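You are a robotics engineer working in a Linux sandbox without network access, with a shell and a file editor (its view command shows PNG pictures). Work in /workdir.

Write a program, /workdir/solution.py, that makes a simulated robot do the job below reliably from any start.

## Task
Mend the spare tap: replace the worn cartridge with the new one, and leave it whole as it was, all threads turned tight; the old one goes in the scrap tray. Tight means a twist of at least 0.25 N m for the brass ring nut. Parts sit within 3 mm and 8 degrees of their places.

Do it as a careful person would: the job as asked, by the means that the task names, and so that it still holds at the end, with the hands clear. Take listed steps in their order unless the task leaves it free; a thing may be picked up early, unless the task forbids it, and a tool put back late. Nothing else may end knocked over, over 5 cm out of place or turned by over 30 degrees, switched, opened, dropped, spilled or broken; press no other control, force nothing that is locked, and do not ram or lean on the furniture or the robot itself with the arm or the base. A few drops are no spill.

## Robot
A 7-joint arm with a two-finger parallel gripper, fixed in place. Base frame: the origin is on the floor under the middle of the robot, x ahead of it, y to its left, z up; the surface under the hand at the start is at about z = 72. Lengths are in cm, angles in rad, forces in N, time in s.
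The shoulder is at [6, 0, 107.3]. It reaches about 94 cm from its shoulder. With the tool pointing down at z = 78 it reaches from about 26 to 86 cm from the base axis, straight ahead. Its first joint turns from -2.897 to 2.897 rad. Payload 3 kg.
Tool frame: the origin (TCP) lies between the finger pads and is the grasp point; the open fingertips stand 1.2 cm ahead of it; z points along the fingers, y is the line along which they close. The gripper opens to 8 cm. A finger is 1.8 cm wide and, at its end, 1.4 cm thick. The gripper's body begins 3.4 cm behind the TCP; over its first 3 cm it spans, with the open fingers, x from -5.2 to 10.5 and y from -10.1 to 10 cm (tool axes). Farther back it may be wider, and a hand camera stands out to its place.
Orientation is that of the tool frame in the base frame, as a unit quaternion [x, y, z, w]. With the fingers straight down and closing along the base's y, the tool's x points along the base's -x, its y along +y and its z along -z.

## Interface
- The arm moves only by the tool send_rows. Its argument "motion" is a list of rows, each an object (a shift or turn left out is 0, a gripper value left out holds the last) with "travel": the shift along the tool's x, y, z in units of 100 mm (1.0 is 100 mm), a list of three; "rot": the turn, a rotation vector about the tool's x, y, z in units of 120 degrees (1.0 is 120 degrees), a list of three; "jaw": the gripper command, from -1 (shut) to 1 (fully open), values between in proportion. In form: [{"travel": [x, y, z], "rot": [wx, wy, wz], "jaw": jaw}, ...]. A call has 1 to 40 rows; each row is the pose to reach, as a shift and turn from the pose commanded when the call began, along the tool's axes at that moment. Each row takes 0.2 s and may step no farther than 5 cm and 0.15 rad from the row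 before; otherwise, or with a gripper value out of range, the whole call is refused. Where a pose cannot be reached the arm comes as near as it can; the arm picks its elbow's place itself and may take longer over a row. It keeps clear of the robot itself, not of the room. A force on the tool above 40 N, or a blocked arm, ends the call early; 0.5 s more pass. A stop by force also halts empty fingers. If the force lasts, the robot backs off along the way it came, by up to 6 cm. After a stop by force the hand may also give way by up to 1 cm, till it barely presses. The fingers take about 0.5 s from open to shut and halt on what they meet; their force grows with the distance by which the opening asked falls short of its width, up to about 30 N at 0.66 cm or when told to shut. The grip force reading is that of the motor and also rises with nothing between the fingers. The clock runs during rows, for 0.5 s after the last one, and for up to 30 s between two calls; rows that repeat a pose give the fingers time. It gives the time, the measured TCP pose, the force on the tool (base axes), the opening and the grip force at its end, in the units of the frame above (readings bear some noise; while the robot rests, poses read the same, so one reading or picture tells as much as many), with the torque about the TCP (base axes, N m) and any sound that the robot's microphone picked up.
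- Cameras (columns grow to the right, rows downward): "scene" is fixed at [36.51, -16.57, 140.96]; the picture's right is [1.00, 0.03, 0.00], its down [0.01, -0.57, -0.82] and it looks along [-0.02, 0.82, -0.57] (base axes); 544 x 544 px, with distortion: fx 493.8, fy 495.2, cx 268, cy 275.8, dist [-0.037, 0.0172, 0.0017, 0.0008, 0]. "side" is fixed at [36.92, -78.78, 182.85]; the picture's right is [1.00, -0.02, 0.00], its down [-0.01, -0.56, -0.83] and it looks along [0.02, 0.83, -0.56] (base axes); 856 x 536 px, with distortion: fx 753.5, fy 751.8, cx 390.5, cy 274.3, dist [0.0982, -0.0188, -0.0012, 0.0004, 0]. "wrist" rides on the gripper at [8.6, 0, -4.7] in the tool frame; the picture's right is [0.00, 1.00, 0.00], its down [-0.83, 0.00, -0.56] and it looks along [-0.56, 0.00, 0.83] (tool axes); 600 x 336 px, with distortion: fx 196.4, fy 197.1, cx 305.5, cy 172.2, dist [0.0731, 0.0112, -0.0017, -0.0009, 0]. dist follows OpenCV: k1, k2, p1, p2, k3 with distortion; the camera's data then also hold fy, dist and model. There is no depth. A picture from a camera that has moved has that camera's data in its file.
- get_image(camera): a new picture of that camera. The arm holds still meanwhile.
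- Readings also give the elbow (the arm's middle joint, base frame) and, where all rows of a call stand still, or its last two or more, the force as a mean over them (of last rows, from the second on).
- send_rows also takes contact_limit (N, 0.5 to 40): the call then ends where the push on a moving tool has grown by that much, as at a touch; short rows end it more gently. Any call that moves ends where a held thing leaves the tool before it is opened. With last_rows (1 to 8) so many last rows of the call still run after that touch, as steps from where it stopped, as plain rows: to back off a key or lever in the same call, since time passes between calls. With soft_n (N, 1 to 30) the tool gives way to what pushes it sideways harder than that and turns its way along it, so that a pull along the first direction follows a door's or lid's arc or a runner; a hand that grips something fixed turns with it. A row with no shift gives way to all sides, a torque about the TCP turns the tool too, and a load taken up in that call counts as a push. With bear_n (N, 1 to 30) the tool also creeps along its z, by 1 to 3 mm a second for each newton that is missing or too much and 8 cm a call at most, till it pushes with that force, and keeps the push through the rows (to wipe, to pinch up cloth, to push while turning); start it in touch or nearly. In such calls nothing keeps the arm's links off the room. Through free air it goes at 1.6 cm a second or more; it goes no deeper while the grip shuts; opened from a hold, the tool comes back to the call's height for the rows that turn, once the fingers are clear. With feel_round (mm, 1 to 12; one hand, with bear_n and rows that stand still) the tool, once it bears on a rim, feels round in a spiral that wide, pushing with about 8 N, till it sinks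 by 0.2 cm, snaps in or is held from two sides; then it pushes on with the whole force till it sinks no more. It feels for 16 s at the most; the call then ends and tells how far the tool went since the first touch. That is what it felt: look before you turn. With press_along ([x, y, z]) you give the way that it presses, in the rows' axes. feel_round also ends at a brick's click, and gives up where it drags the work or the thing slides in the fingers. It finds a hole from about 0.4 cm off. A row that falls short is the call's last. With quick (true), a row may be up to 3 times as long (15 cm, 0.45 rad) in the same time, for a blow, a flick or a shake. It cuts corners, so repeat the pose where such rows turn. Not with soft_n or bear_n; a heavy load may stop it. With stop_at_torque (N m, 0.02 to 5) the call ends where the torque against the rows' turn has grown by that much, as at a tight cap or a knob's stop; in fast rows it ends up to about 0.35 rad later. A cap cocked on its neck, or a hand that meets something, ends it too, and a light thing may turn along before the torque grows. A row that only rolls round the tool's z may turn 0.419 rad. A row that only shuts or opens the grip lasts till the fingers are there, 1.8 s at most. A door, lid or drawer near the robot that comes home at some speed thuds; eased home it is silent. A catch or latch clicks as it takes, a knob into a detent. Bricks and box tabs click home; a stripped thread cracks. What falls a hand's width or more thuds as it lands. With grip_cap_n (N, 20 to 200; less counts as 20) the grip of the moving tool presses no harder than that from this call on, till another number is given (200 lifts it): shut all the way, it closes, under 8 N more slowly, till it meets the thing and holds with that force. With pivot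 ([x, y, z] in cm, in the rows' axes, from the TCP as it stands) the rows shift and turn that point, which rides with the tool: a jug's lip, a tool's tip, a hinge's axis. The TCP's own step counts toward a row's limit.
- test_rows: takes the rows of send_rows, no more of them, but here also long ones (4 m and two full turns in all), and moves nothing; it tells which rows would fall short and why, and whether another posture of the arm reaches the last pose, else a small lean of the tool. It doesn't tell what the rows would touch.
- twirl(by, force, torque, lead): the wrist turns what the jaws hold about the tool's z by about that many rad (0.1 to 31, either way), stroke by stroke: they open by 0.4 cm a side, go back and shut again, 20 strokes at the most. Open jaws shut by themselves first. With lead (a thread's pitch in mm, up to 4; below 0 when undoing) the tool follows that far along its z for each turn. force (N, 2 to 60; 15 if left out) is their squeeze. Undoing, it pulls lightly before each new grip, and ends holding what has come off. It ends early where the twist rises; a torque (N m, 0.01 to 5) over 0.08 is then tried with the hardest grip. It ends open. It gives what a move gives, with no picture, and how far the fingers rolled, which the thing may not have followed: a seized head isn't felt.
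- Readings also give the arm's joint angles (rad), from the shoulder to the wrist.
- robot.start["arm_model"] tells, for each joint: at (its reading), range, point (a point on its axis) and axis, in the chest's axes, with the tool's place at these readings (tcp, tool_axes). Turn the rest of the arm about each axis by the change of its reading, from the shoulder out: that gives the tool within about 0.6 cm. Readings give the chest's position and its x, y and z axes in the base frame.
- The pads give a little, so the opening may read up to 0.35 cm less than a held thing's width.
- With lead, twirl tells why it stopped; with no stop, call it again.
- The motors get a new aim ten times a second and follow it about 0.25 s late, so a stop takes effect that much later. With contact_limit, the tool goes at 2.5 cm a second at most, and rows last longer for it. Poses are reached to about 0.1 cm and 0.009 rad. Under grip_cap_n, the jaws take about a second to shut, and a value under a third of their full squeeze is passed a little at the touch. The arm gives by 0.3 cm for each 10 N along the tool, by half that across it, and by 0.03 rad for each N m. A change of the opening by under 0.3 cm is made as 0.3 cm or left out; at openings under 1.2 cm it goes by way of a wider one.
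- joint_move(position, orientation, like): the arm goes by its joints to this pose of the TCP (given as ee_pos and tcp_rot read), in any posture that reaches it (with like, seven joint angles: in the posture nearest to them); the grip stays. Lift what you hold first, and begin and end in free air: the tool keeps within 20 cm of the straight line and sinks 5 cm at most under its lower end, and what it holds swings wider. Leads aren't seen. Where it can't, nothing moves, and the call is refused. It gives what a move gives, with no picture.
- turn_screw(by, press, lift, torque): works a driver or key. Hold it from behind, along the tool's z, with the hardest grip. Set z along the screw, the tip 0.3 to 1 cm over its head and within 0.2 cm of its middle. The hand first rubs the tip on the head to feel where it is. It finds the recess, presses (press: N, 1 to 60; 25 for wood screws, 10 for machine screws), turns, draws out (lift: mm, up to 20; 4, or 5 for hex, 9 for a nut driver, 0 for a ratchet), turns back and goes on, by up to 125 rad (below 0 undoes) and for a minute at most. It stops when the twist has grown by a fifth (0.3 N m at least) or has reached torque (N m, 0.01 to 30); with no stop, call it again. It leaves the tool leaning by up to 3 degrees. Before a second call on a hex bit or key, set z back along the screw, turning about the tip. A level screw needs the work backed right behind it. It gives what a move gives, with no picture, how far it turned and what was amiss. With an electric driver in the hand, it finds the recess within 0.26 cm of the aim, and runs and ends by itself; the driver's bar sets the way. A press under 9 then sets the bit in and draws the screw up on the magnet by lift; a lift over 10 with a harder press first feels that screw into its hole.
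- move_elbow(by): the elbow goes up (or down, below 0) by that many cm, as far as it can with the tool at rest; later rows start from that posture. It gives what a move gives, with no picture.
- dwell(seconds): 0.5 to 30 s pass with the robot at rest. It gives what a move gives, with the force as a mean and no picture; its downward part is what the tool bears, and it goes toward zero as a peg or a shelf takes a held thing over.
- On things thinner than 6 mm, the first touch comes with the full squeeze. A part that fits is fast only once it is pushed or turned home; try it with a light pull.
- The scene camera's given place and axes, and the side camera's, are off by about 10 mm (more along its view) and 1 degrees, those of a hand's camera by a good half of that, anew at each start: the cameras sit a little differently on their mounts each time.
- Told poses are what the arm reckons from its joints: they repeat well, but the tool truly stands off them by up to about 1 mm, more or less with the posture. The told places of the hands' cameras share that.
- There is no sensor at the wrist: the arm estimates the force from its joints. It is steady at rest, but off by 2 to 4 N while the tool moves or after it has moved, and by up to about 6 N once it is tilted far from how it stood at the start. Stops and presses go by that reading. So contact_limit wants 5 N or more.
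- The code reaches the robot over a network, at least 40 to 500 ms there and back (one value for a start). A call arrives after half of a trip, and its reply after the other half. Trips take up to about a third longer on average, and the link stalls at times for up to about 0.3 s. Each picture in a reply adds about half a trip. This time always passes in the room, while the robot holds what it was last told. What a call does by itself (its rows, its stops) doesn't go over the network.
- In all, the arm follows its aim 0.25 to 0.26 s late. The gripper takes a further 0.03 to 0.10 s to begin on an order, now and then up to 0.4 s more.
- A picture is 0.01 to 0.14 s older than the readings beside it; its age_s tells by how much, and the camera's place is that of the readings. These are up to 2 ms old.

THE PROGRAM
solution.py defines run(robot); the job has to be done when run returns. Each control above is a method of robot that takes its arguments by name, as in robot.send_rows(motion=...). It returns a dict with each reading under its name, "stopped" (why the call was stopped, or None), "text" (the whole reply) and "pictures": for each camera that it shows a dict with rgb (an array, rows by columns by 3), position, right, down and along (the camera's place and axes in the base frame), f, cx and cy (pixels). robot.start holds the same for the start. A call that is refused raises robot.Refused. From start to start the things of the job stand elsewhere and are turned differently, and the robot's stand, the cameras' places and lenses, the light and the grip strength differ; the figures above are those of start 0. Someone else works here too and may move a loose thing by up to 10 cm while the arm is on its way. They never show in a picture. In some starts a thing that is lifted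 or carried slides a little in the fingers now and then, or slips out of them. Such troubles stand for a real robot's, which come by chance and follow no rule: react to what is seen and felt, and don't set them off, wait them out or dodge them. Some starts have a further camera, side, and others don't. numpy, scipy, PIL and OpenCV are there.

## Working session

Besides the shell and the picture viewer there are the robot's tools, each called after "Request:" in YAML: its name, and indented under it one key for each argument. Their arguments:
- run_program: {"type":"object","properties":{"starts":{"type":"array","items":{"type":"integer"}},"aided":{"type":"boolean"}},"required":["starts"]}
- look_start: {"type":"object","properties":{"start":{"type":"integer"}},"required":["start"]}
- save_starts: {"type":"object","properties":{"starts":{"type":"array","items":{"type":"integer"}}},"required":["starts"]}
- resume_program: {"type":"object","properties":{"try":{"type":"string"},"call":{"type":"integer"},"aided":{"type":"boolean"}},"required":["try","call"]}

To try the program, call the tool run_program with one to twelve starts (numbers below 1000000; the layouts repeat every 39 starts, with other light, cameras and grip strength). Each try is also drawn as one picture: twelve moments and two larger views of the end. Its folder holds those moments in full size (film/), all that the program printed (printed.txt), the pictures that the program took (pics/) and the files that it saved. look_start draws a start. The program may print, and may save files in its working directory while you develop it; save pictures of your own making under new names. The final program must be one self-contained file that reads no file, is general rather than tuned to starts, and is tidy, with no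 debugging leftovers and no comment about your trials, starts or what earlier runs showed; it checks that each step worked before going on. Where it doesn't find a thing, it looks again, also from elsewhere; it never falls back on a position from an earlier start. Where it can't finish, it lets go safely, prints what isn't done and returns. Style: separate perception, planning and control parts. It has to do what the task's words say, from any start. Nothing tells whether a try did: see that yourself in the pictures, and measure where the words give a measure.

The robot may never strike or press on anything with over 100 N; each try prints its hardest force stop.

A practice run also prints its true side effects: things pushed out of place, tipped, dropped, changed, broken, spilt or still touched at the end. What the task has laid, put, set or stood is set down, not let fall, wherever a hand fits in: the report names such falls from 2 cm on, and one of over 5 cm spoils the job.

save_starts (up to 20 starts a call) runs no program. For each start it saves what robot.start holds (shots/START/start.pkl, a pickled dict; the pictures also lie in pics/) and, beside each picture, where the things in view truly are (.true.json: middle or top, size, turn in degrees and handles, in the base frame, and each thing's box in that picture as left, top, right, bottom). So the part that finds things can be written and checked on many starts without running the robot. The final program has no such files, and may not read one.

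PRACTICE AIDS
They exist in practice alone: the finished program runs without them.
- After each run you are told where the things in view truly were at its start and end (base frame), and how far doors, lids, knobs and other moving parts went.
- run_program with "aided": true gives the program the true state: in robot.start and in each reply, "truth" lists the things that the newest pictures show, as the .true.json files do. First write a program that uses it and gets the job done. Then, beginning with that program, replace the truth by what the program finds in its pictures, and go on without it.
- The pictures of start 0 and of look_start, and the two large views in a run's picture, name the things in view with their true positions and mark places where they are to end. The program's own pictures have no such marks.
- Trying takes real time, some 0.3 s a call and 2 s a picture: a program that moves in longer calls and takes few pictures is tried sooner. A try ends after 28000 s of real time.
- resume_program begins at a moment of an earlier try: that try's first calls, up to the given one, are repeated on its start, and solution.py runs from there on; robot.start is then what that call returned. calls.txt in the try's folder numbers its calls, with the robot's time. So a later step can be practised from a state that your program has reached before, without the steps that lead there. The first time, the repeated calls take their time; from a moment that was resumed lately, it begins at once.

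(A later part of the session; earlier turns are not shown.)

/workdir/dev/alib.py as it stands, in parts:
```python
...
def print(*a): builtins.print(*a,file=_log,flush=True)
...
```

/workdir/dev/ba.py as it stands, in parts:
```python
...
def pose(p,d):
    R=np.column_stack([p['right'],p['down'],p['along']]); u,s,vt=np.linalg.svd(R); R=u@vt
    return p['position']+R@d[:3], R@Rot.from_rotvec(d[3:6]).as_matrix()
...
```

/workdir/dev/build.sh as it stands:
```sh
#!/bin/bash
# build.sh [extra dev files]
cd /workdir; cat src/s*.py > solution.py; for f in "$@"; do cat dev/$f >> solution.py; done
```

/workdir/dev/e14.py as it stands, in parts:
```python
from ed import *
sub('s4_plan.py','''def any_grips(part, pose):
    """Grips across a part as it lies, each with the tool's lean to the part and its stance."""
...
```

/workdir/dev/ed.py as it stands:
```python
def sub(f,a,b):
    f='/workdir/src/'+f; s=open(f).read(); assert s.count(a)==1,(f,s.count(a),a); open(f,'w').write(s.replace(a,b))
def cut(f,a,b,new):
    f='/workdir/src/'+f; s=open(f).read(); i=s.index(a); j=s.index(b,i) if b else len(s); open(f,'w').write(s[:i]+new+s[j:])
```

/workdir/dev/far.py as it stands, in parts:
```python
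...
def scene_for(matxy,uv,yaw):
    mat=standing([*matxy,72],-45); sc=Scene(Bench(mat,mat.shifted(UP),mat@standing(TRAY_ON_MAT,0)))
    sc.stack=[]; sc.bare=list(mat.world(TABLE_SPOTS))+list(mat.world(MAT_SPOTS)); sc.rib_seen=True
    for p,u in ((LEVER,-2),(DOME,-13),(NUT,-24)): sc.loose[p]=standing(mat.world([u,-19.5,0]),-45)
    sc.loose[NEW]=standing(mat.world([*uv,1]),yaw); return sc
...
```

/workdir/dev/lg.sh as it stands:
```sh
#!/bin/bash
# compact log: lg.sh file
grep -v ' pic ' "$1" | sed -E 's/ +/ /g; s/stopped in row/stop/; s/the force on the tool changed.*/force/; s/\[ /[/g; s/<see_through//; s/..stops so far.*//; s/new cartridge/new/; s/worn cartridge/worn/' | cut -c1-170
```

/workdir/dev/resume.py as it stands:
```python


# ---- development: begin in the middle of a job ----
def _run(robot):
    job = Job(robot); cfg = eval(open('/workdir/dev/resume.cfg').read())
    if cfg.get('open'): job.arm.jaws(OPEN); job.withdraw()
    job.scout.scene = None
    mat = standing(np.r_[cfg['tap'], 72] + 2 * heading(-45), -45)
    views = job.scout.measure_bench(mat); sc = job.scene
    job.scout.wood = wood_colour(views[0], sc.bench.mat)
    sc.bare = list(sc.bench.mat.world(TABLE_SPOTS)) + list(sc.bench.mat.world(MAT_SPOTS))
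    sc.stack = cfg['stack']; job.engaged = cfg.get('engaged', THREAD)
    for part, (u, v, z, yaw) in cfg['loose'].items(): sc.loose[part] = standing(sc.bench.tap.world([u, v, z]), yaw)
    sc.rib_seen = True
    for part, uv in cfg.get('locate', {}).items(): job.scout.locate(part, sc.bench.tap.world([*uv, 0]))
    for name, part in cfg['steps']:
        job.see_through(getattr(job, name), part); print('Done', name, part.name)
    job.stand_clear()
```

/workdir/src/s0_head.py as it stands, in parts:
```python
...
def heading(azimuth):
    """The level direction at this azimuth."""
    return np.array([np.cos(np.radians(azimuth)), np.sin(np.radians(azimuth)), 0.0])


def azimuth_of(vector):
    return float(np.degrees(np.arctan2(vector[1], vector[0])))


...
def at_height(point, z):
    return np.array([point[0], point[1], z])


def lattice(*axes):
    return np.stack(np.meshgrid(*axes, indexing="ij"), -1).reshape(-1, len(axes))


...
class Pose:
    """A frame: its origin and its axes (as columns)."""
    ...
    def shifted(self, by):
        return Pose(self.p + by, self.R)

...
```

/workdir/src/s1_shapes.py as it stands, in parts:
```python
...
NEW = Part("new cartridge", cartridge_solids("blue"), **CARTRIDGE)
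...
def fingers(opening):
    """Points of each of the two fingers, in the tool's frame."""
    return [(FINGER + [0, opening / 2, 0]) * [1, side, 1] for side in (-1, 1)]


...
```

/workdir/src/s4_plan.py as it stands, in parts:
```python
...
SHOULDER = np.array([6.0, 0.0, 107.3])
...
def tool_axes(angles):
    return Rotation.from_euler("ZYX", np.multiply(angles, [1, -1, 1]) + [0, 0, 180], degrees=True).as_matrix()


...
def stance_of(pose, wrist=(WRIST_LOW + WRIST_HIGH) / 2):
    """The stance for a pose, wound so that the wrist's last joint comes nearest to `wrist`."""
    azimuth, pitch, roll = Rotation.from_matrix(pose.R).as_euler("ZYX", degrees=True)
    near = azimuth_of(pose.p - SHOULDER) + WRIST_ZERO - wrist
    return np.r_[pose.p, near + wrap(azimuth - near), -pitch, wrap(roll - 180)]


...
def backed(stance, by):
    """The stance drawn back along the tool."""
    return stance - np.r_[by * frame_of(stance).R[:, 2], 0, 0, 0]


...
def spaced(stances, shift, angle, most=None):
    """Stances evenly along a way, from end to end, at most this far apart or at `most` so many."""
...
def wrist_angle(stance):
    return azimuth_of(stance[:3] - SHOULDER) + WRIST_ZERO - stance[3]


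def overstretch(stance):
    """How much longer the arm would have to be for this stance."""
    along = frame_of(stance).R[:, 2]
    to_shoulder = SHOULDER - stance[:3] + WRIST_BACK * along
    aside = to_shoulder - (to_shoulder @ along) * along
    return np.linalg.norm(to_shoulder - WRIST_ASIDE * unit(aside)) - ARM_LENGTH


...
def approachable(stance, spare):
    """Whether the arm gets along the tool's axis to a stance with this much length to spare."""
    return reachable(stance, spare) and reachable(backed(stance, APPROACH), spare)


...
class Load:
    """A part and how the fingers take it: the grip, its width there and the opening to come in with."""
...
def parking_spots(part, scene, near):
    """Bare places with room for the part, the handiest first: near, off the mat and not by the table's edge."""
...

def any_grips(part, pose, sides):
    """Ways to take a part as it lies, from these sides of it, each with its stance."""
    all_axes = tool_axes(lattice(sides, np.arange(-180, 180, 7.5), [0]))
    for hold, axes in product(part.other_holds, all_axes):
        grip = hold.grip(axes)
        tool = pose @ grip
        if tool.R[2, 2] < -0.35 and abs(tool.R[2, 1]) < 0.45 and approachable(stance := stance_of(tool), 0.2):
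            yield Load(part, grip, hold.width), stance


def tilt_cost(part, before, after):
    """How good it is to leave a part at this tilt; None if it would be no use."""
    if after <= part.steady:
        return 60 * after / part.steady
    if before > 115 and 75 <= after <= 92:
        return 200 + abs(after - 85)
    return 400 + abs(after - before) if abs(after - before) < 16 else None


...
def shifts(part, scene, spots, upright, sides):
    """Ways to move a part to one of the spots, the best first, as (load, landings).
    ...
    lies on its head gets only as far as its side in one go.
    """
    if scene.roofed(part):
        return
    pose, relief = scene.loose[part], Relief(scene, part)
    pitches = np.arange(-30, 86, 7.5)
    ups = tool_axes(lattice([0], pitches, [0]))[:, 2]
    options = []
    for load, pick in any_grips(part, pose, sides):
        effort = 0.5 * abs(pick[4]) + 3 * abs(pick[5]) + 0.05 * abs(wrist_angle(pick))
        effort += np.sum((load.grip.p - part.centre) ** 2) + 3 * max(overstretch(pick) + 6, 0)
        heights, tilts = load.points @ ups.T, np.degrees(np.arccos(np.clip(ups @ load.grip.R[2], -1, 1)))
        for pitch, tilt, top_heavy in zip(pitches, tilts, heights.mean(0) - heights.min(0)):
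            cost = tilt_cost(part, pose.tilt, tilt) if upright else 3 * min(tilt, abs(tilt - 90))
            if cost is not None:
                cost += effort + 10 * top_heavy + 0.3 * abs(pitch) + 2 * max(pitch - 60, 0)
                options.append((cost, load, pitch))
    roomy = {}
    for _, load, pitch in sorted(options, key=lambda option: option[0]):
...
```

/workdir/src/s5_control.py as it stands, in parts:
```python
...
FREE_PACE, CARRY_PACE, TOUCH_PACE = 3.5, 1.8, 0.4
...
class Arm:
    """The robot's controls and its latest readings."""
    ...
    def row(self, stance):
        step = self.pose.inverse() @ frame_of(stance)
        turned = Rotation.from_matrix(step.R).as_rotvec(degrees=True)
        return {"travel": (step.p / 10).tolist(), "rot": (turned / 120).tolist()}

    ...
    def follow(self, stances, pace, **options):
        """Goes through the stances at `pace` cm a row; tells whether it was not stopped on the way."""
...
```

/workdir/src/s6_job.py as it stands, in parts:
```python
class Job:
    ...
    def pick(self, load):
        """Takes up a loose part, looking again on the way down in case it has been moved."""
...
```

Request:
resume_program:
  try: "076_start230"
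  call: 102

```text
start 230: the program ran to its end; ended at 247 s after 36 calls; force stops 0; side effects: none; picture: runs/077_start230/film.png
truly, at the start (base frame, cm): new cartridge middle [38.7, 75.6, 76.5], turned -115.0 degrees; chrome dome middle [47.7, 67.5, 85.5], turned -45.0 degrees; chrome lever middle [50.6, 64.7, 89.0], turned -45.0 degrees; scrap tray top [58.7, 48.1, 73.4], turned -45.0 degrees
truly, at the end (base frame, cm): new cartridge middle [42.4, 83.2, 76.5], turned -118.0 degrees; brass ring nut middle [18.4, 69.3, 73.0], turned -80.0 degrees; chrome dome middle [26.2, 61.6, 73.3], turned -45.0 degrees; chrome lever middle [36.9, 50.9, 74.2], turned -45.0 degrees; worn cartridge middle [58.8, 48.1, 76.9], turned 0.0 degrees; scrap tray top [58.7, 48.1, 73.4], turned -45.0 degrees; spare tap middle [51.4, 63.9, 79.3], turned -45.0 degrees; green work board middle [49.2, 66.1, 72.5], turned -45.0 degrees; tap leaflet middle [72.4, 82.7, 85.3], turned -51.0 degrees; scrap tray middle [58.7, 48.1, 74.1], turned -45.0 degrees
[ 3.80000000e+01  7.30700000e+01  9.54400000e+01  1.66446421e+02
 -1.13792452e-01 -1.35221823e-02] 76.77634454753031
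0 37.5 None
0 45 None
0 52.5 None
0 60 None
180 -37.5 (np.float64(88.25), np.float64(-1.18), 4, array([ 0.24,  0.56, -0.79]))
180 -45 (np.float64(89.5), np.float64(-0.56), 4, array([ 0.28,  0.65, -0.71]))
180 -52.5 (np.float64(90.25), np.float64(0.06), 4, array([ 0.32,  0.73, -0.61]))
180 -60 (np.float64(90.0), np.float64(0.24), 4, array([ 0.35,  0.79, -0.5 ]))
```

```bash
cd /workdir; cat > dev/reach.py <<'E'


def run(robot):
    arm = Arm(robot)
    b = azimuth_of(np.array([42.4, 83.2, 0]) - SHOULDER)
    for az_off, sign in ((0, 1), (180, -1), (15, 1)):
        home = stance_of(Pose(at_height(SHOULDER + 68 * heading(b), 97), tool_axes([b + az_off, 0, 0])))
        arm.follow([home], FREE_PACE); print('at', arm.stance.round(), round(arm.wrist))
        for pitch in (37.5, 45, 52.5, 60):
            best = None
            for r in np.arange(88.5, 92.1, 0.25):
                p = at_height(SHOULDER + r * heading(b), 79.6)
                s = stance_of(Pose(p, tool_axes([b + az_off, sign * pitch, 0])))
                rows = [arm.row(each) for each in spaced([arm.stance, backed(s, 7), s], 3.0, 12.0, most=40)[1:]]
                text = robot.test_rows(motion=rows)["text"]
                if "fall short" in text: break
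                best = (float(r), round(float(overstretch(s)), 2), round(wrist_angle(s)))
            print(az_off, sign * pitch, best, len(rows), text[:170])
E
dev/build.sh reach.py
```

```text
(no output)
```

Request:
resume_program:
  try: "076_start230"
  call: 102

```text
start 230: the program ran to its end; ended at 283 s after 100 calls; force stops 0; side effects: none; picture: runs/078_start230/film.png
truly, at the start (base frame, cm): new cartridge middle [38.7, 75.6, 76.5], turned -115.0 degrees; chrome dome middle [47.7, 67.5, 85.5], turned -45.0 degrees; chrome lever middle [50.6, 64.7, 89.0], turned -45.0 degrees; scrap tray top [58.7, 48.1, 73.4], turned -45.0 degrees
truly, at the end (base frame, cm): new cartridge middle [42.4, 83.2, 76.5], turned -118.0 degrees; brass ring nut middle [18.4, 69.3, 73.0], turned -80.0 degrees; chrome dome middle [26.2, 61.6, 73.3], turned -45.0 degrees; chrome lever middle [36.9, 50.9, 74.2], turned -45.0 degrees; worn cartridge middle [58.8, 48.1, 76.9], turned 0.0 degrees; scrap tray top [58.7, 48.1, 73.4], turned -45.0 degrees; spare tap middle [51.4, 63.9, 79.3], turned -45.0 degrees; green work board middle [49.2, 66.1, 72.5], turned -45.0 degrees; scrap tray middle [58.7, 48.1, 74.1], turned -45.0 degrees
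at [ 33.  62.  97. 426.  -0.  -0.] -170
0 37.5 (89.75, 0.28, -176) 10 would fall short: row 10 (row 10: the arm is stretched; short by 0.6 cm and 0.0 rad; no clear posture reaches the last pose from here)
0 45 (90.25, 0.16, -176) 10 would fall short: row 10 (row 10: the arm is stretched; short by 0.5 cm and 0.0 rad; no clear posture reaches the last pose from here)
0 52.5 (90.25, 0.06, -176) 10 would fall short: row 10 (row 10: the arm is stretched; short by 0.4 cm and 0.0 rad; no clear posture reaches the last pose from here)
0 60 (89.75, 0.0, -176) 10 would fall short: row 10 (row 10: the arm is stretched; short by 0.4 cm and 0.0 rad; no clear posture reaches the last pose from here)
at [ 33.  62.  97. 246.   0.  -0.] 0
180 -37.5 (89.75, 0.28, 4) 10 would fall short: row 10 (row 10: the arm is stretched; short by 0.6 cm and 0.0 rad; no clear posture reaches the last pose from here)
180 -45 (90.25, 0.16, 4) 10 would fall short: row 10 (row 10: the arm is stretched; short by 0.4 cm and 0.0 rad; no clear posture reaches the last pose from here)
180 -52.5 (90.25, 0.06, 4) 10 would fall short: row 10 (row 10: the arm is stretched; short by 0.3 cm and 0.0 rad; no clear posture reaches the last pose from here)
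180 -60 (90.0, 0.24, 4) 10 would fall short: row 10 (row 10: the arm is stretched; short by 0.5 cm and 0.0 rad; no clear posture reaches the last pose from here)
at [ 33.  62.  97. 442.   0.  -0.] -184
15 37.5 (89.5, 0.27, -191) 10 would fall short: row 10 (row 10: the arm is stretched; short by 0.5 cm and 0.0 rad; no clear posture reaches the last pose from here)
15 45 (90.25, 0.32, -191) 10 would fall short: row 10 (row 10: joint 7 at its end (1 is at the shoulder); short by 0.6 cm and 0.0 rad; no clear posture reaches the last pose from here)
15 52.5 (90.25, 0.05, -191) 10 would fall short: row 10 (row 10: the arm is stretched; short by 0.4 cm and 0.0 rad; no clear posture reaches the last pose from here)
15 60 (90.0, -0.13, -191) 10 would fall short: row 10 (row 10: joint 2, 7 at its end (1 is at the shoulder); short by 0.5 cm and 0.0 rad; no clear posture reaches the last pose from here)
```

```bash
cd /workdir/dev && python - <<'E'
from ed import *
cut('s4_plan.py', 'def any_grips(', 'def tilt_cost(', '''def any_grips(part, pose, sides):
    """Ways to take a part as it lies, from these sides of it, each with its stance and how far it stops short.

    What is just out of reach can still be taken with the very tips of the fingers.
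    """
    all_axes = tool_axes(lattice(sides, np.arange(-180, 180, 7.5), [0]))
    for hold, axes in product(part.other_holds, all_axes):
        grip = hold.grip(axes)
        tool = pose @ grip
        if tool.R[2, 2] < -0.35 and abs(tool.R[2, 1]) < 0.45:
            stance = stance_of(tool)
            short = np.clip(overstretch(stance) + 0.3, 0, 0.9)
            if approachable(stance := backed(stance, short), 0.0):
                yield Load(part, grip.shifted(-short * grip.R[:, 2]), hold.width), stance, short


''')
sub('s4_plan.py', '''    for load, pick in any_grips(part, pose, sides):
        effort = 0.5 * abs(pick[4]) + 3 * abs(pick[5]) + 0.05 * abs(wrist_angle(pick))
''', '''    for load, pick, short in any_grips(part, pose, sides):
        effort = 0.5 * abs(pick[4]) + 3 * abs(pick[5]) + 0.05 * abs(wrist_angle(pick)) + 200 * short
''')
E
cd /workdir; dev/build.sh; cat > dev/far2.py <<'E'
from far import *
for uv in ((-16.9,7.3),(-16.9,6.5),(-16.9,5.5),(-16.9,7.8),(-20,6),(-13,9.5)):
    sc=scene_for((49.2,66.1),uv,152); pose=sc.loose[NEW]; t=time.time(); out=[]
    for step in (15,4):
        out+=list(islice(shifts(NEW,sc,parking_spots(NEW,sc,pose.p),True,range(0,360,step)),3))
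    print(uv,'r %.1f'%np.hypot(*(pose.p-SHOULDER)[:2]),len(out),'%.1fs'%(time.time()-t))
    for l,ls in out[:2]:
        s=stance_of(pose@l.grip); print('   ',s,l.grip.p,l.width,'over %.2f wrist %.0f'%(overstretch(s),wrist_angle(s)),ls[0].stance,'tilt %.0f'%ls[0].pose.tilt)
E
cd dev; OMP_NUM_THREADS=1 python far2.py; cd ..; dev/build.sh proxy.py
```

```text
(-16.9, 7.3) r 90.8 6 2.5s
    [ 41.9  82.7  80.1 407.   52.5   0. ] [0.2 0.7 7.1] 1.05 over -0.13 wrist -156 [ 30.5  72.1  80.2 360.   52.5   0. ] tilt 0
    [ 41.9  82.6  80.  407.   60.   -0. ] [0.2 0.7 7. ] 1.05 over -0.24 wrist -156 [ 30.4  72.1  80.  360.   60.    0. ] tilt 0
(-16.9, 6.5) r 90.1 6 2.4s
    [ 41.7  82.5  79.7 407.   60.   -0. ] [0.  0.2 6.7] 1.05 over -0.29 wrist -156 [ 31.   72.1  79.7 360.   60.    0. ] tilt 0
    [ 41.7  82.5  79.8 407.   52.5   0. ] [0.1 0.2 6.8] 1.05 over -0.27 wrist -156 [ 31.   72.1  79.8 360.   52.5   0. ] tilt 0
(-16.9, 5.5) r 89.2 6 3.0s
    [ 41.1  81.9  78.2 407.   52.5   0. ] [0.  0.  5.2] 2.4 over -0.53 wrist -156 [ 31.2  72.1  78.2 360.   52.5   0. ] tilt 0
    [ 41.1  81.9  79.6 407.   45.    0. ] [0.  0.  6.6] 1.05 over -0.59 wrist -156 [ 31.2  72.1  79.6 360.   45.    0. ] tilt 0
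(-16.9, 7.8) r 91.3 0 2.7s
(-20, 6) r 90.8 6 2.6s
    [ 39.   83.9  80.2 422.   45.    0. ] [0.  0.6 7.2] 1.05 over -0.05 wrist -169 [ 30.5  72.1  80.2 360.   45.    0. ] tilt 0
    [ 39.   83.9  80.1 422.   52.5   0. ] [0.  0.7 7.1] 1.05 over -0.24 wrist -169 [ 30.5  72.1  80.1 360.   52.5   0. ] tilt 0
(-13, 9.5) r 91.6 0 2.7s
```

Request:
run_program:
  starts: [230]
  aided: true

```text
start 230: the program ran to its end; ended at 537 s after 242 calls; force stops 0; side effects: none; picture: runs/079_start230/film.png
truly, at the start (base frame, cm): new cartridge middle [38.7, 75.6, 76.5], turned -115.0 degrees; chrome dome middle [47.7, 67.5, 85.5], turned -45.0 degrees; chrome lever middle [50.6, 64.7, 89.0], turned -45.0 degrees; scrap tray top [58.7, 48.1, 73.4], turned -45.0 degrees
truly, at the end (base frame, cm): new cartridge middle [47.7, 67.5, 85.7], turned -45.0 degrees; chrome dome middle [47.7, 67.6, 85.5], turned -46.0 degrees; chrome lever middle [50.6, 64.7, 89.0], turned -45.0 degrees; worn cartridge middle [58.7, 48.1, 76.9], turned 0.0 degrees; scrap tray top [58.7, 48.1, 73.4], turned -45.0 degrees; spare tap middle [51.4, 63.8, 79.3], turned -45.0 degrees; green work board middle [49.1, 66.1, 72.5], turned -45.0 degrees; scrap tray middle [58.7, 48.1, 74.1], turned -45.0 degrees
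Done: take off the lever
Done: take off the dome
Done: take off the ring nut
Done: put the worn cartridge in the scrap tray
Done: fit the new cartridge
The ring nut took a twist of about 0.64 N m.
Done: fit the ring nut
Done: fit the dome
Done: fit the lever
```

```bash
cd /workdir; echo "dict(tap=[47.7,67.5], stack=[], loose={LEVER:(0,-19.5,-1,-45),DOME:(-11,-19.5,-1,-45),NUT:(-22,-19.5,-1,-45)}, locate={NEW:(-15,7)}, steps=[('install',NEW)])" > dev/resume.cfg; dev/build.sh proxy.py resume.py
```

```text
(no output)
```

Request:
resume_program:
  try: "076_start230"
  call: 102
  aided: true

```text
start 230: the program crashed; ended at 1259 s after 1043 calls; force stops 0; side effects: none; picture: runs/080_start230/film.png
truly, at the start (base frame, cm): new cartridge middle [38.7, 75.6, 76.5], turned -115.0 degrees; chrome dome middle [47.7, 67.5, 85.5], turned -45.0 degrees; chrome lever middle [50.6, 64.7, 89.0], turned -45.0 degrees; scrap tray top [58.7, 48.1, 73.4], turned -45.0 degrees
truly, at the end (base frame, cm): new cartridge middle [42.4, 83.2, 76.5], turned -118.0 degrees; brass ring nut middle [18.4, 69.3, 73.0], turned -80.0 degrees; chrome dome middle [26.2, 61.6, 73.3], turned -45.0 degrees; chrome lever middle [36.9, 50.9, 74.2], turned -45.0 degrees; worn cartridge middle [58.8, 48.1, 76.9], turned 0.0 degrees; scrap tray top [58.7, 48.1, 73.4], turned -45.0 degrees; spare tap middle [51.4, 63.9, 79.3], turned -45.0 degrees; green work board middle [49.2, 66.1, 72.5], turned -45.0 degrees; scrap tray middle [58.7, 48.1, 74.1], turned -45.0 degrees; tap leaflet middle [72.4, 82.7, 85.3], turned -51.0 degrees
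Traceback (most recent call last):
  File "solution.py", line 1792, in run
    try: _run(PX)
         ~~~~^^^^
  File "solution.py", line 1819, in _run
    job.see_through(getattr(job, name), part); print('Done', name, part.name)
    ~~~~~~~~~~~~~~~^^^^^^^^^^^^^^^^^^^^^^^^^^
  File "solution.py", line 1798, in _see_through
    try: return _st(self, *a)
                ~~~^^^^^^^^^^
  File "solution.py", line 1404, in see_through
    raise Trouble(f"the {part.name} would not go where it should")
<run_path>.Trouble: the new cartridge would not go where it should
```

```bash
cd /workdir; r=$(ls -d runs/080_* | head -1); dev/lg.sh $r/log.txt | grep -v "look_round\|find_again\|travel<locate\|travel<record\|measure_bench" | cut -c1-190 | head -50
```

```text
 ## locate new at [-14.68 7.29 0.01] yaw 153 tilt 0 | err [0.02 0.05 -0.04] yaw 1 tilt 0 rib False 3.9s
 23 test would fall short: row 16 row 16: joint 7 at its end (1 is at the shoulder);
 24 test would fall short: row 16 row 16: joint 7 at its end (1 is at the shoulder);
 25 test would fall short: row 16 row 16: joint 7 at its end (1 is at the shoulder);
 26 test would fall short: row 16 row 16: joint 7 at its end (1 is at the shoulder);
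 27 test would fall short: row 16 row 16: joint 7 at its end (1 is at the shoulder);
 28 test would fall short: row 16 row 16: joint 7 at its end (1 is at the shoulder);
 29 test would fall short: row 16 row 16: joint 7 at its end (1 is at the shoulder);
 30 test would fall short: row 16 row 16: joint 7 at its end (1 is at the shoulder);
 31 test would fall short: row 16 row 16: joint 7 at its end (1 is at the shoulder);
 32 test would fall short: row 16 row 16: joint 7 at its end (1 is at the shoulder);
 33 test would fall short: row 16 row 16: joint 7 at its end (1 is at the shoulder);
 34 test would fall short: row 16 row 16: joint 7 at its end (1 is at the shoulder);
 35 test would fall short: row 16 row 16: joint 7 at its end (1 is at the shoulder);
 36 test would fall short: row 16 row 16: joint 7 at its end (1 is at the shoulder);
 37 test would fall short: row 16 row 16: joint 7 at its end (1 is at the shoulder);
 38 test would fall short: row 16 row 16: joint 7 at its end (1 is at the shoulder);
 39 test would fall short: row 16 row 16: joint 7 at its end (1 is at the shoulder);
 40 test would fall short: row 16 row 16: joint 7 at its end (1 is at the shoulder);
 41 test would fall short: row 16 row 16: joint 7 at its end (1 is at the shoulder);
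 42 test would fall short: row 16 row 16: joint 7 at its end (1 is at the shoulder);
 43 test would fall short: row 16 row 16: joint 7 at its end (1 is at the shoulder);
 44 test would fall short: row 16 row 16: joint 7 at its end (1 is at the shoulder);
 45 test would fall short: row 16 row 16: joint 7 at its end (1 is at the shoulder);
 46 test would fall short: row 16 row 16: joint 7 at its end (1 is at the shoulder);
 47 test would fall short: row 16 row 16: joint 7 at its end (1 is at the shoulder);
 48 test would fall short: row 16 row 16: joint 7 at its end (1 is at the shoulder);
 49 test would fall short: row 16 row 16: joint 7 at its end (1 is at the shoulder);
 50 test would fall short: row 16 row 16: joint 7 at its end (1 is at the shoulder);
 51 test would fall short: row 16 row 16: joint 7 at its end (1 is at the shoulder);
 52 test would fall short: row 16 row 16: joint 7 at its end (1 is at the shoulder);
 53 test would fall short: row 16 row 16: joint 7 at its end (1 is at the shoulder);
 54 test would fall short: row 16 row 16: joint 7 at its end (1 is at the shoulder);
 55 test would fall short: row 16 row 16: joint 7 at its end (1 is at the shoulder);
 56 test would fall short: row 16 row 16: joint 7 at its end (1 is at the shoulder);
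 57 test would fall short: row 16 row 16: joint 7 at its end (1 is at the shoulder);
 ## clear_away [] False LOST? 0.0s
 ## clear_away [] False LOST? 0.0s
 ## set_aside LOST [42.51 83.2 75.21]
 ## install LOST [42.51 83.2 75.21]
 58 t304 withdraw<recover n5 [-6.92 -3.12 102.49] [166 0 0] q3 -12 q7 75 F[0 -2 1] w 8.00 
 ## locate new at [-14.67 7.25 0.01] yaw 68 tilt 0 | err [0.13 0.06 -0.04] yaw -84 tilt 0 rib False 3.5s
 71 test would fall short: row 16 row 16: joint 7 at its end (1 is at the shoulder);
 72 test would fall short: row 16 row 16: joint 7 at its end (1 is at the shoulder);
 73 test would fall short: row 16 row 16: joint 7 at its end (1 is at the shoulder);
 74 test would fall short: row 16 row 16: joint 7 at its end (1 is at the shoulder);
 75 test would fall short: row 16 row 16: joint 7 at its end (1 is at the shoulder);
 76 test would fall short: row 16 row 16: joint 7 at its end (1 is at the shoulder);
 77 test would fall short: row 16 row 16: joint 7 at its end (1 is at the shoulder);
 78 test would fall short: row 16 row 16: joint 7 at its end (1 is at the shoulder);
```

```bash
cd /workdir && diff -r src src_bak_075; cat dev/build.sh; cat dev/resume.cfg; ls runs | tail -8
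```

```text
diff -r src/s4_plan.py src_bak_075/s4_plan.py
282,285c282
<     """Ways to take a part as it lies, from these sides of it, each with its stance and how far it stops short.
< 
<     What is just out of reach can still be taken with the very tips of the fingers.
<     """
---
>     """Ways to take a part as it lies, from these sides of it, each with its stance."""
290,294c287,288
<         if tool.R[2, 2] < -0.35 and abs(tool.R[2, 1]) < 0.45:
<             stance = stance_of(tool)
<             short = np.clip(overstretch(stance) + 0.3, 0, 0.9)
<             if approachable(stance := backed(stance, short), 0.0):
<                 yield Load(part, grip.shifted(-short * grip.R[:, 2]), hold.width), stance, short
---
>         if tool.R[2, 2] < -0.35 and abs(tool.R[2, 1]) < 0.45 and approachable(stance := stance_of(tool), 0.2):
>             yield Load(part, grip, hold.width), stance
328,329c322,323
<     for load, pick, short in any_grips(part, pose, sides):
<         effort = 0.5 * abs(pick[4]) + 3 * abs(pick[5]) + 0.05 * abs(wrist_angle(pick)) + 200 * short
---
>     for load, pick in any_grips(part, pose, sides):
>         effort = 0.5 * abs(pick[4]) + 3 * abs(pick[5]) + 0.05 * abs(wrist_angle(pick))
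#!/bin/bash
# build.sh [extra dev files]
cd /workdir; cat src/s*.py > solution.py; for f in "$@"; do cat dev/$f >> solution.py; done
dict(tap=[47.7,67.5], stack=[], loose={LEVER:(0,-19.5,-1,-45),DOME:(-11,-19.5,-1,-45),NUT:(-22,-19.5,-1,-45)}, locate={NEW:(-15,7)}, steps=[('install',NEW)])
076_start227
076_start228
076_start229
076_start230
077_start230
078_start230
079_start230
080_start230
```

```bash
cd /workdir && cat src/s4_plan.py
```

```text
class Scene:
    """What is known: the bench, the parts on the tap, the poses of those that lie about and how they were laid."""

    def __init__(self, bench):
        self.bench = bench
        self.stack = [WORN, NUT, DOME, LEVER]
        self.loose, self.laid = {}, {}
        self.bare = []
        self.rib_seen = False

    def home(self, part):
        return self.bench.tap @ standing(part.seat * UP, part.key or 0.0)

    def as_laid(self, part, pose):
        """On its rim a ring looks alike from both ends, so it is taken to point the way that it was laid."""
        on_rim = not part.keyed and abs(pose.tilt - 90) < 30
        if on_rim and self.laid.get(part, pose).R[:, 2] @ pose.R[:, 2] < -0.7:
            return pose @ Pose(2 * part.centre, turn([1, 0, 0], 180))
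        return pose

    def fixtures(self):
        return [self.bench.tap.world(TAP_BODY), self.bench.tap.world(SPOUT), self.bench.mat.world(LEAFLET)]

    def clouds(self, without=None):
        poses = {**{part: self.home(part) for part in self.stack}, **self.loose}
        return [pose.world(part.fine.points) for part, pose in poses.items() if part is not without]

    def neighbours(self, part):
        """The other parts that lie within a hand's reach of this one, outside the tray."""
        middle = self.loose[part].world(part.centre)
        return [other for other, pose in self.loose.items() if other is not part and not self.in_tray(other)
                and np.linalg.norm((pose.world(other.coarse.points) - middle)[:, :2], axis=1).min() < 7]

    def roofed(self, part):
        """Whether the spout or another part juts out over this one, so that it can't be lifted."""
        points = self.loose[part].world(part.coarse.points)
        others = np.vstack([self.bench.tap.world(SPOUT), *self.clouds(part)])
        roof = KDTree(others[others[:, 2] > points[:, 2].max(), :2])
        return (roof.query(points[:, :2])[0] < 0.2).mean() > 0.08

    def in_tray(self, part):
        return part in self.loose and TRAY.inset(self.bench.tray.local(self.loose[part].world(part.centre))) > 1.5


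# ----------------------------------------------------------------------------------------------
# Planning
#
# A stance is a pose of the tool as six numbers: x, y, z, the azimuth of the camera's side of the
# hand, the pitch that lifts the camera, and the roll. A grip is the tool's pose in a part's frame.
# ----------------------------------------------------------------------------------------------

SHOULDER = np.array([6.0, 0.0, 107.3])
WRIST_BACK, WRIST_ASIDE, ARM_LENGTH = 21.0, 8.8, 71.6
WRIST_ZERO, WRIST_LOW, WRIST_HIGH = 184.0, -184.0, 114.0
OPEN = 8.0
CLEARANCE = 2.5
APPROACH = 7.0
GREATEST_DROP = 1.6
TABLE_SPOTS = lattice([-2.0, -13, 9, -24, 20], [-19.5, -27.0], [0.0])
MAT_SPOTS = np.array([[-21.0, -7, 0], [-21, 2, 0], [-17, -8.5, 0]])


def tool_axes(angles):
    return Rotation.from_euler("ZYX", np.multiply(angles, [1, -1, 1]) + [0, 0, 180], degrees=True).as_matrix()


def frame_of(stance):
    return Pose(stance[:3], tool_axes(stance[3:]))


def stance_of(pose, wrist=(WRIST_LOW + WRIST_HIGH) / 2):
    """The stance for a pose, wound so that the wrist's last joint comes nearest to `wrist`."""
    azimuth, pitch, roll = Rotation.from_matrix(pose.R).as_euler("ZYX", degrees=True)
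    near = azimuth_of(pose.p - SHOULDER) + WRIST_ZERO - wrist
    return np.r_[pose.p, near + wrap(azimuth - near), -pitch, wrap(roll - 180)]


def downward(point, azimuth):
    return stance_of(Pose(point, tool_axes([azimuth, 0, 0])))


def overhead(bearing):
    """A stance high over the table, at this bearing from the shoulder."""
    return downward(SHOULDER + 55 * heading(bearing) + 3 * UP, bearing + WRIST_ZERO)


def backed(stance, by):
    """The stance drawn back along the tool."""
    return stance - np.r_[by * frame_of(stance).R[:, 2], 0, 0, 0]


def raised(stance, by):
    return stance + np.r_[by * UP, 0, 0, 0]


def spaced(stances, shift, angle, most=None):
    """Stances evenly along a way, from end to end, at most this far apart or at `most` so many."""
    change = np.abs(np.diff(stances, axis=0))
    steps = np.maximum(np.linalg.norm(change[:, :3], axis=1) / shift, change[:, 3:].sum(1) / angle)
    marks = np.r_[0, np.cumsum(steps + 1e-6)]
    even = np.linspace(0, marks[-1], min(int(np.ceil(marks[-1])) + 1, most or np.inf))
    return np.column_stack([np.interp(even, marks, column) for column in np.transpose(stances)])


def wrist_angle(stance):
    return azimuth_of(stance[:3] - SHOULDER) + WRIST_ZERO - stance[3]


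def overstretch(stance):
    """How much longer the arm would have to be for this stance."""
    along = frame_of(stance).R[:, 2]
    to_shoulder = SHOULDER - stance[:3] + WRIST_BACK * along
    aside = to_shoulder - (to_shoulder @ along) * along
    return np.linalg.norm(to_shoulder - WRIST_ASIDE * unit(aside)) - ARM_LENGTH


def reachable(stance, spare=0.5):
    return overstretch(stance) < -spare and WRIST_LOW < wrist_angle(stance) < WRIST_HIGH


def approachable(stance, spare):
    """Whether the arm gets along the tool's axis to a stance with this much length to spare."""
    return reachable(stance, spare) and reachable(backed(stance, APPROACH), spare)


def drawn_in(stance):
    """The stance, brought towards the robot as far as needed to reach it."""
    for _ in range(3):
        stance = stance - np.r_[max(overstretch(stance), 0) * heading(azimuth_of(stance[:3] - SHOULDER)), 0, 0, 0]
    return stance


class Relief:
    """The heights of everything on the table: `tight` as they are, `wide` with room all round.

    `gaps` tells how far it is from each place to the nearest thing that stands there.
    """

    CELL, HALF = 0.25, 60.0

    def __init__(self, scene, without=None):
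        self.frame = scene.bench.mat
        steps = span(self.HALF, self.CELL)
        heights = scene.bench.ground(self.frame.world(lattice(steps, steps, [0.0]))).reshape(len(steps), -1)
        points = np.vstack(scene.fixtures() + scene.clouds(without))
        np.maximum.at(heights, self.cells(points), points[:, 2])
        self.tight, self.wide = (cv2.dilate(heights, disc(size)) for size in (5, 15))
        self.gaps = self.CELL * cv2.distanceTransform((heights < MAT_Z + 0.5).astype(np.uint8), cv2.DIST_L2, 5)

    def cells(self, points):
        local = np.clip(self.frame.local(points)[..., :2], -self.HALF, self.HALF)
        index = np.rint((local + self.HALF) / self.CELL).astype(int)
        return index[..., 0], index[..., 1]

    def rise(self, stances, body, heights):
        """How far the tool must rise from each stance for the body to be clear of the heights."""
        stances = np.atleast_2d(stances)
        points = body @ tool_axes(stances[:, 3:]).transpose(0, 2, 1) + stances[:, None, :3]
        return (heights[self.cells(points)] - points[..., 2]).max(1)

    def route(self, start, goal, opening, load):
        """Stances that lead from `start` to over `goal`, clear of everything; a load is kept low.

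        The hand stands upright for any larger turn, which keeps the wrist from its limits.
        """
        body, level = hand(opening), max(start[2], goal[2])
        if load:
            body, level = np.vstack([body, load.points]), min(start[2], goal[2])
        corners = [start, goal]
        if abs(goal[3] - start[3]) > 30:
            corners[1:1] = [np.r_[stance[:4], 0, 0] for stance in corners]
        way = spaced(corners, 1.0, 4.0)
        way[:, 2] = level
        way = np.vstack([way, goal])
        for _ in range(2):
            way = np.array([drawn_in(stance) for stance in way])
            way[:, 2] += np.maximum(self.rise(way, body, self.wide) + CLEARANCE, 0)
        way[:-1, 2] = maximum_filter1d(way[:-1, 2], 3)
        return way


@dataclass(eq=False)
class Load:
    """A part and how the fingers take it: the grip, its width there and the opening to come in with."""

    part: Part
    grip: Pose
    width: float
    opening: float = OPEN

    @property
    def points(self):
        return self.grip.local(self.part.coarse.points)


def from_above(part, hold, side=0):
    return Load(part, hold.grip(tool_axes([side, 0, 0])), hold.width)


def opening_for(width):
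    return min(width + 3.1, OPEN)


def with_room(load, pose, relief):
    """The load with an opening that lets the hand come along its own axis and close on it, or None."""
    stance, points = stance_of(pose @ load.grip), load.grip.local(load.part.fine.points)
    backs = np.linspace(0, APPROACH, 5)
    if gap_to_hand(points, load.width + 0.7) < 0.05:
        return None
    for opening in (opening_for(load.width), load.width + 1.4):
        if (relief.rise([backed(stance, by) for by in backs], hand(opening, load.width), relief.tight).max() <= 0
                and min(gap_to_hand(points + by * UP, opening) for by in backs) > 0.25):
            return replace(load, opening=opening)
    return None


def fitting_load(part, scene):
    """The best way to take a part that stands upright for fitting, or None if there is none."""
    pose = scene.loose[part]
    if pose.tilt > 5 or scene.roofed(part):
        return None
    options = []
    for side in part.sides:
        load = from_above(part, part.hold, side)
        pick, fit = stance_of(pose @ load.grip), fitting_stance(part, load.grip, scene)
        if reachable(pick) and abs(wrist_angle(fit)) < 125:
            turned = 0 if part.keyed else abs(wrap(side))
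            options.append((abs(wrist_angle(pick)) + abs(wrist_angle(fit)) + 2 * turned, side, load))
    relief = Relief(scene, part)
    return next(filter(None, (with_room(load, pose, relief) for *_, load in sorted(options))), None)


def fitting_stance(part, grip, scene):
    """Where the tool stands when the part, held in this grip, is home."""
    home = scene.home(part)
    if not part.keyed:
        home = standing(home.p, scene.bench.tap.yaw - 90 - grip.yaw)
    return stance_of(home @ grip)


def parking_spots(part, scene, near):
    """Bare places with room for the part, the handiest first: near, off the mat and not by the table's edge."""
    def cost(spot):
        depth = scene.bench.mat.local(spot)[1]
        return np.linalg.norm((spot - near)[:2]) + 15 * (depth > -12) + 30 * (depth < -22)

    others = np.vstack(scene.clouds(part) + scene.fixtures()[:2])
    return sorted((spot for spot in scene.bare if reachable(downward(spot + 4 * UP, 0), 2.0)
                   and np.linalg.norm((others - spot)[:, :2], axis=1).min() > part.radius + 3.5), key=cost)


def tray_spots(scene):
    return list(scene.bench.tray.world([[0, 0, 0], [0, -1, 0], [1, -1, 0], [0, -2, 0]]))


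@dataclass
class Landing:
    """Where to let a part go: the stance, the part's pose there and how far it is off the ground."""

    stance: np.ndarray
    pose: Pose
    drop: float


def landings(load, pitch, azimuths, spots, scene, relief):
    """Ways to set down a held part with the tool at this pitch, in the order of the spots."""
    points, body = load.points, hand(opening_for(load.width), load.width)
    for spot, azimuth in product(spots, azimuths):
        axes = tool_axes([azimuth, pitch, 0])
        point = spot - axes @ load.grip.local(load.part.centre)
        stance = stance_of(Pose(at_height(point, scene.bench.ground(spot) - (points @ axes[2]).min()), axes))
        on_the_level = relief.rise(stance, points, relief.tight)[0] < 0.05
        drop = max(relief.rise(stance, body, relief.tight)[0] + 0.1, 0)
        stance = raised(stance, drop)
        if on_the_level and drop < GREATEST_DROP and approachable(stance, 1 + abs(pitch) / 20):
            yield Landing(stance, frame_of(stance) @ load.grip.inverse(), drop)


def any_grips(part, pose, sides):
    """Ways to take a part as it lies, from these sides of it, each with its stance and how far it stops short.

    What is just out of reach can still be taken with the very tips of the fingers.
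    """
    all_axes = tool_axes(lattice(sides, np.arange(-180, 180, 7.5), [0]))
    for hold, axes in product(part.other_holds, all_axes):
        grip = hold.grip(axes)
        tool = pose @ grip
        if tool.R[2, 2] < -0.35 and abs(tool.R[2, 1]) < 0.45:
            stance = stance_of(tool)
            short = np.clip(overstretch(stance) + 0.3, 0, 0.9)
            if approachable(stance := backed(stance, short), 0.0):
                yield Load(part, grip.shifted(-short * grip.R[:, 2]), hold.width), stance, short


def tilt_cost(part, before, after):
    """How good it is to leave a part at this tilt; None if it would be no use."""
    if after <= part.steady:
        return 60 * after / part.steady
    if before > 115 and 75 <= after <= 92:
        return 200 + abs(after - 85)
    return 400 + abs(after - before) if abs(after - before) < 16 else None


def leads_on(before, after):
    """Whether a move brings a part nearer to standing: to a new place or turn at the least.

    On its side, the part must point where the wrist can go to stand it up.
    """
    anew = np.linalg.norm(after.p - before.p) > 5 or before.R[:, 2] @ after.R[:, 2] < 0.85
    handy = after.tilt > 120 or -140 < wrist_angle(downward(after.p, azimuth_of(after.R[:, 2]))) < 80
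    return after.tilt < 60 or (anew and handy)


def shifts(part, scene, spots, upright, sides):
    """Ways to move a part to one of the spots, the best first, as (load, landings).

    If it is to be `upright`, the hand pitches between taking it and setting it down. One that
    lies on its head gets only as far as its side in one go.
    """
    if scene.roofed(part):
        return
    pose, relief = scene.loose[part], Relief(scene, part)
    pitches = np.arange(-30, 86, 7.5)
    ups = tool_axes(lattice([0], pitches, [0]))[:, 2]
    options = []
    for load, pick, short in any_grips(part, pose, sides):
        effort = 0.5 * abs(pick[4]) + 3 * abs(pick[5]) + 0.05 * abs(wrist_angle(pick)) + 200 * short
        effort += np.sum((load.grip.p - part.centre) ** 2) + 3 * max(overstretch(pick) + 6, 0)
        heights, tilts = load.points @ ups.T, np.degrees(np.arccos(np.clip(ups @ load.grip.R[2], -1, 1)))
        for pitch, tilt, top_heavy in zip(pitches, tilts, heights.mean(0) - heights.min(0)):
            cost = tilt_cost(part, pose.tilt, tilt) if upright else 3 * min(tilt, abs(tilt - 90))
            if cost is not None:
                cost += effort + 10 * top_heavy + 0.3 * abs(pitch) + 2 * max(pitch - 60, 0)
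                options.append((cost, load, pitch))
    roomy = {}
    for _, load, pitch in sorted(options, key=lambda option: option[0]):
        if load not in roomy:
            roomy[load] = with_room(load, pose, relief)
        if roomy[load]:
            turns = [15, 180, -15, 45] if pitch > 10 else [-90, -45, -135, 180, 0, 45]
            found = landings(load, pitch, scene.bench.mat.yaw + np.array(turns), spots, scene, relief)
            found = list(islice((each for each in found if leads_on(pose, each.pose) or not upright), 15))
            if found:
                yield roomy[load], sorted(found, key=lambda landing: round(landing.drop, 1))[:4]


def pushes(points, bench, relief):
    """Level shifts that take these points into the open and within reach, the best first."""
    def gaps(push):
        return relief.gaps[relief.cells(points + push)]

    def worth(push):
        strain = overstretch(downward(points.mean(0) + push + 2 * UP, 0))
        return min(gaps(push).min(), 5) + min(gaps(push).mean(), 7) - max(strain + 6, 0)

    def free(push):
        narrowest = min(gaps(share * push).min() for share in np.linspace(0.1, 1, 10))
        return (narrowest >= min(gaps(0).min() - 0.3, 0.5) and bench.within(points + push, 5).all()
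                and bench.ground(points + push).mean() < bench.ground(points).mean() + 0.05)

    options = (length * heading(azimuth) for length in (3, 6, 9) for azimuth in range(0, 360, 15))
    return sorted(filter(free, options), key=worth, reverse=True)


def nudges(part, scene):
    """Ways to push a part that can't be gripped with the shut fingers, as the first and last stance."""
    pose, relief, body = scene.loose[part], Relief(scene, part), hand(0)
    points, middle = pose.world(part.coarse.points), pose.world(part.centre)
    backs = np.linspace(0, APPROACH, 5)
    for push in pushes(points, scene.bench, relief):
        way = unit(push)
        in_line = points[np.abs((points - middle) @ np.cross(UP, way)) < 1.5]
        rear = at_height(middle - ((middle - in_line) @ way).max() * way, points[:, 2].min() + 1.5)
        for pitch, lead, side in product((0, 20, -20, 40), (1.7, 2.4, 3.3), (0, 180, 90, -90, 45, -45, 135, -135)):
            first = stance_of(Pose(rear - lead * way, tool_axes([azimuth_of(way) + side, pitch, 0])))
            along = first + np.outer(np.linspace(0, 1, 8), np.r_[push + 0.5 * way, 0, 0, 0])
            lift = relief.rise([*along, *(backed(first, by) for by in backs)], body, relief.tight).max() + 0.2
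            first, last = raised(first, lift), raised(along[-1], lift)
            if (lift < 1.4 and first[2] < in_line[:, 2].max() + 0.4 and approachable(first, 0.7) and reachable(last)
                    and min(gap_to_hand(frame_of(first).local(points) + by * UP, 0) for by in backs) > 0.3):
                yield first, last
                break
```

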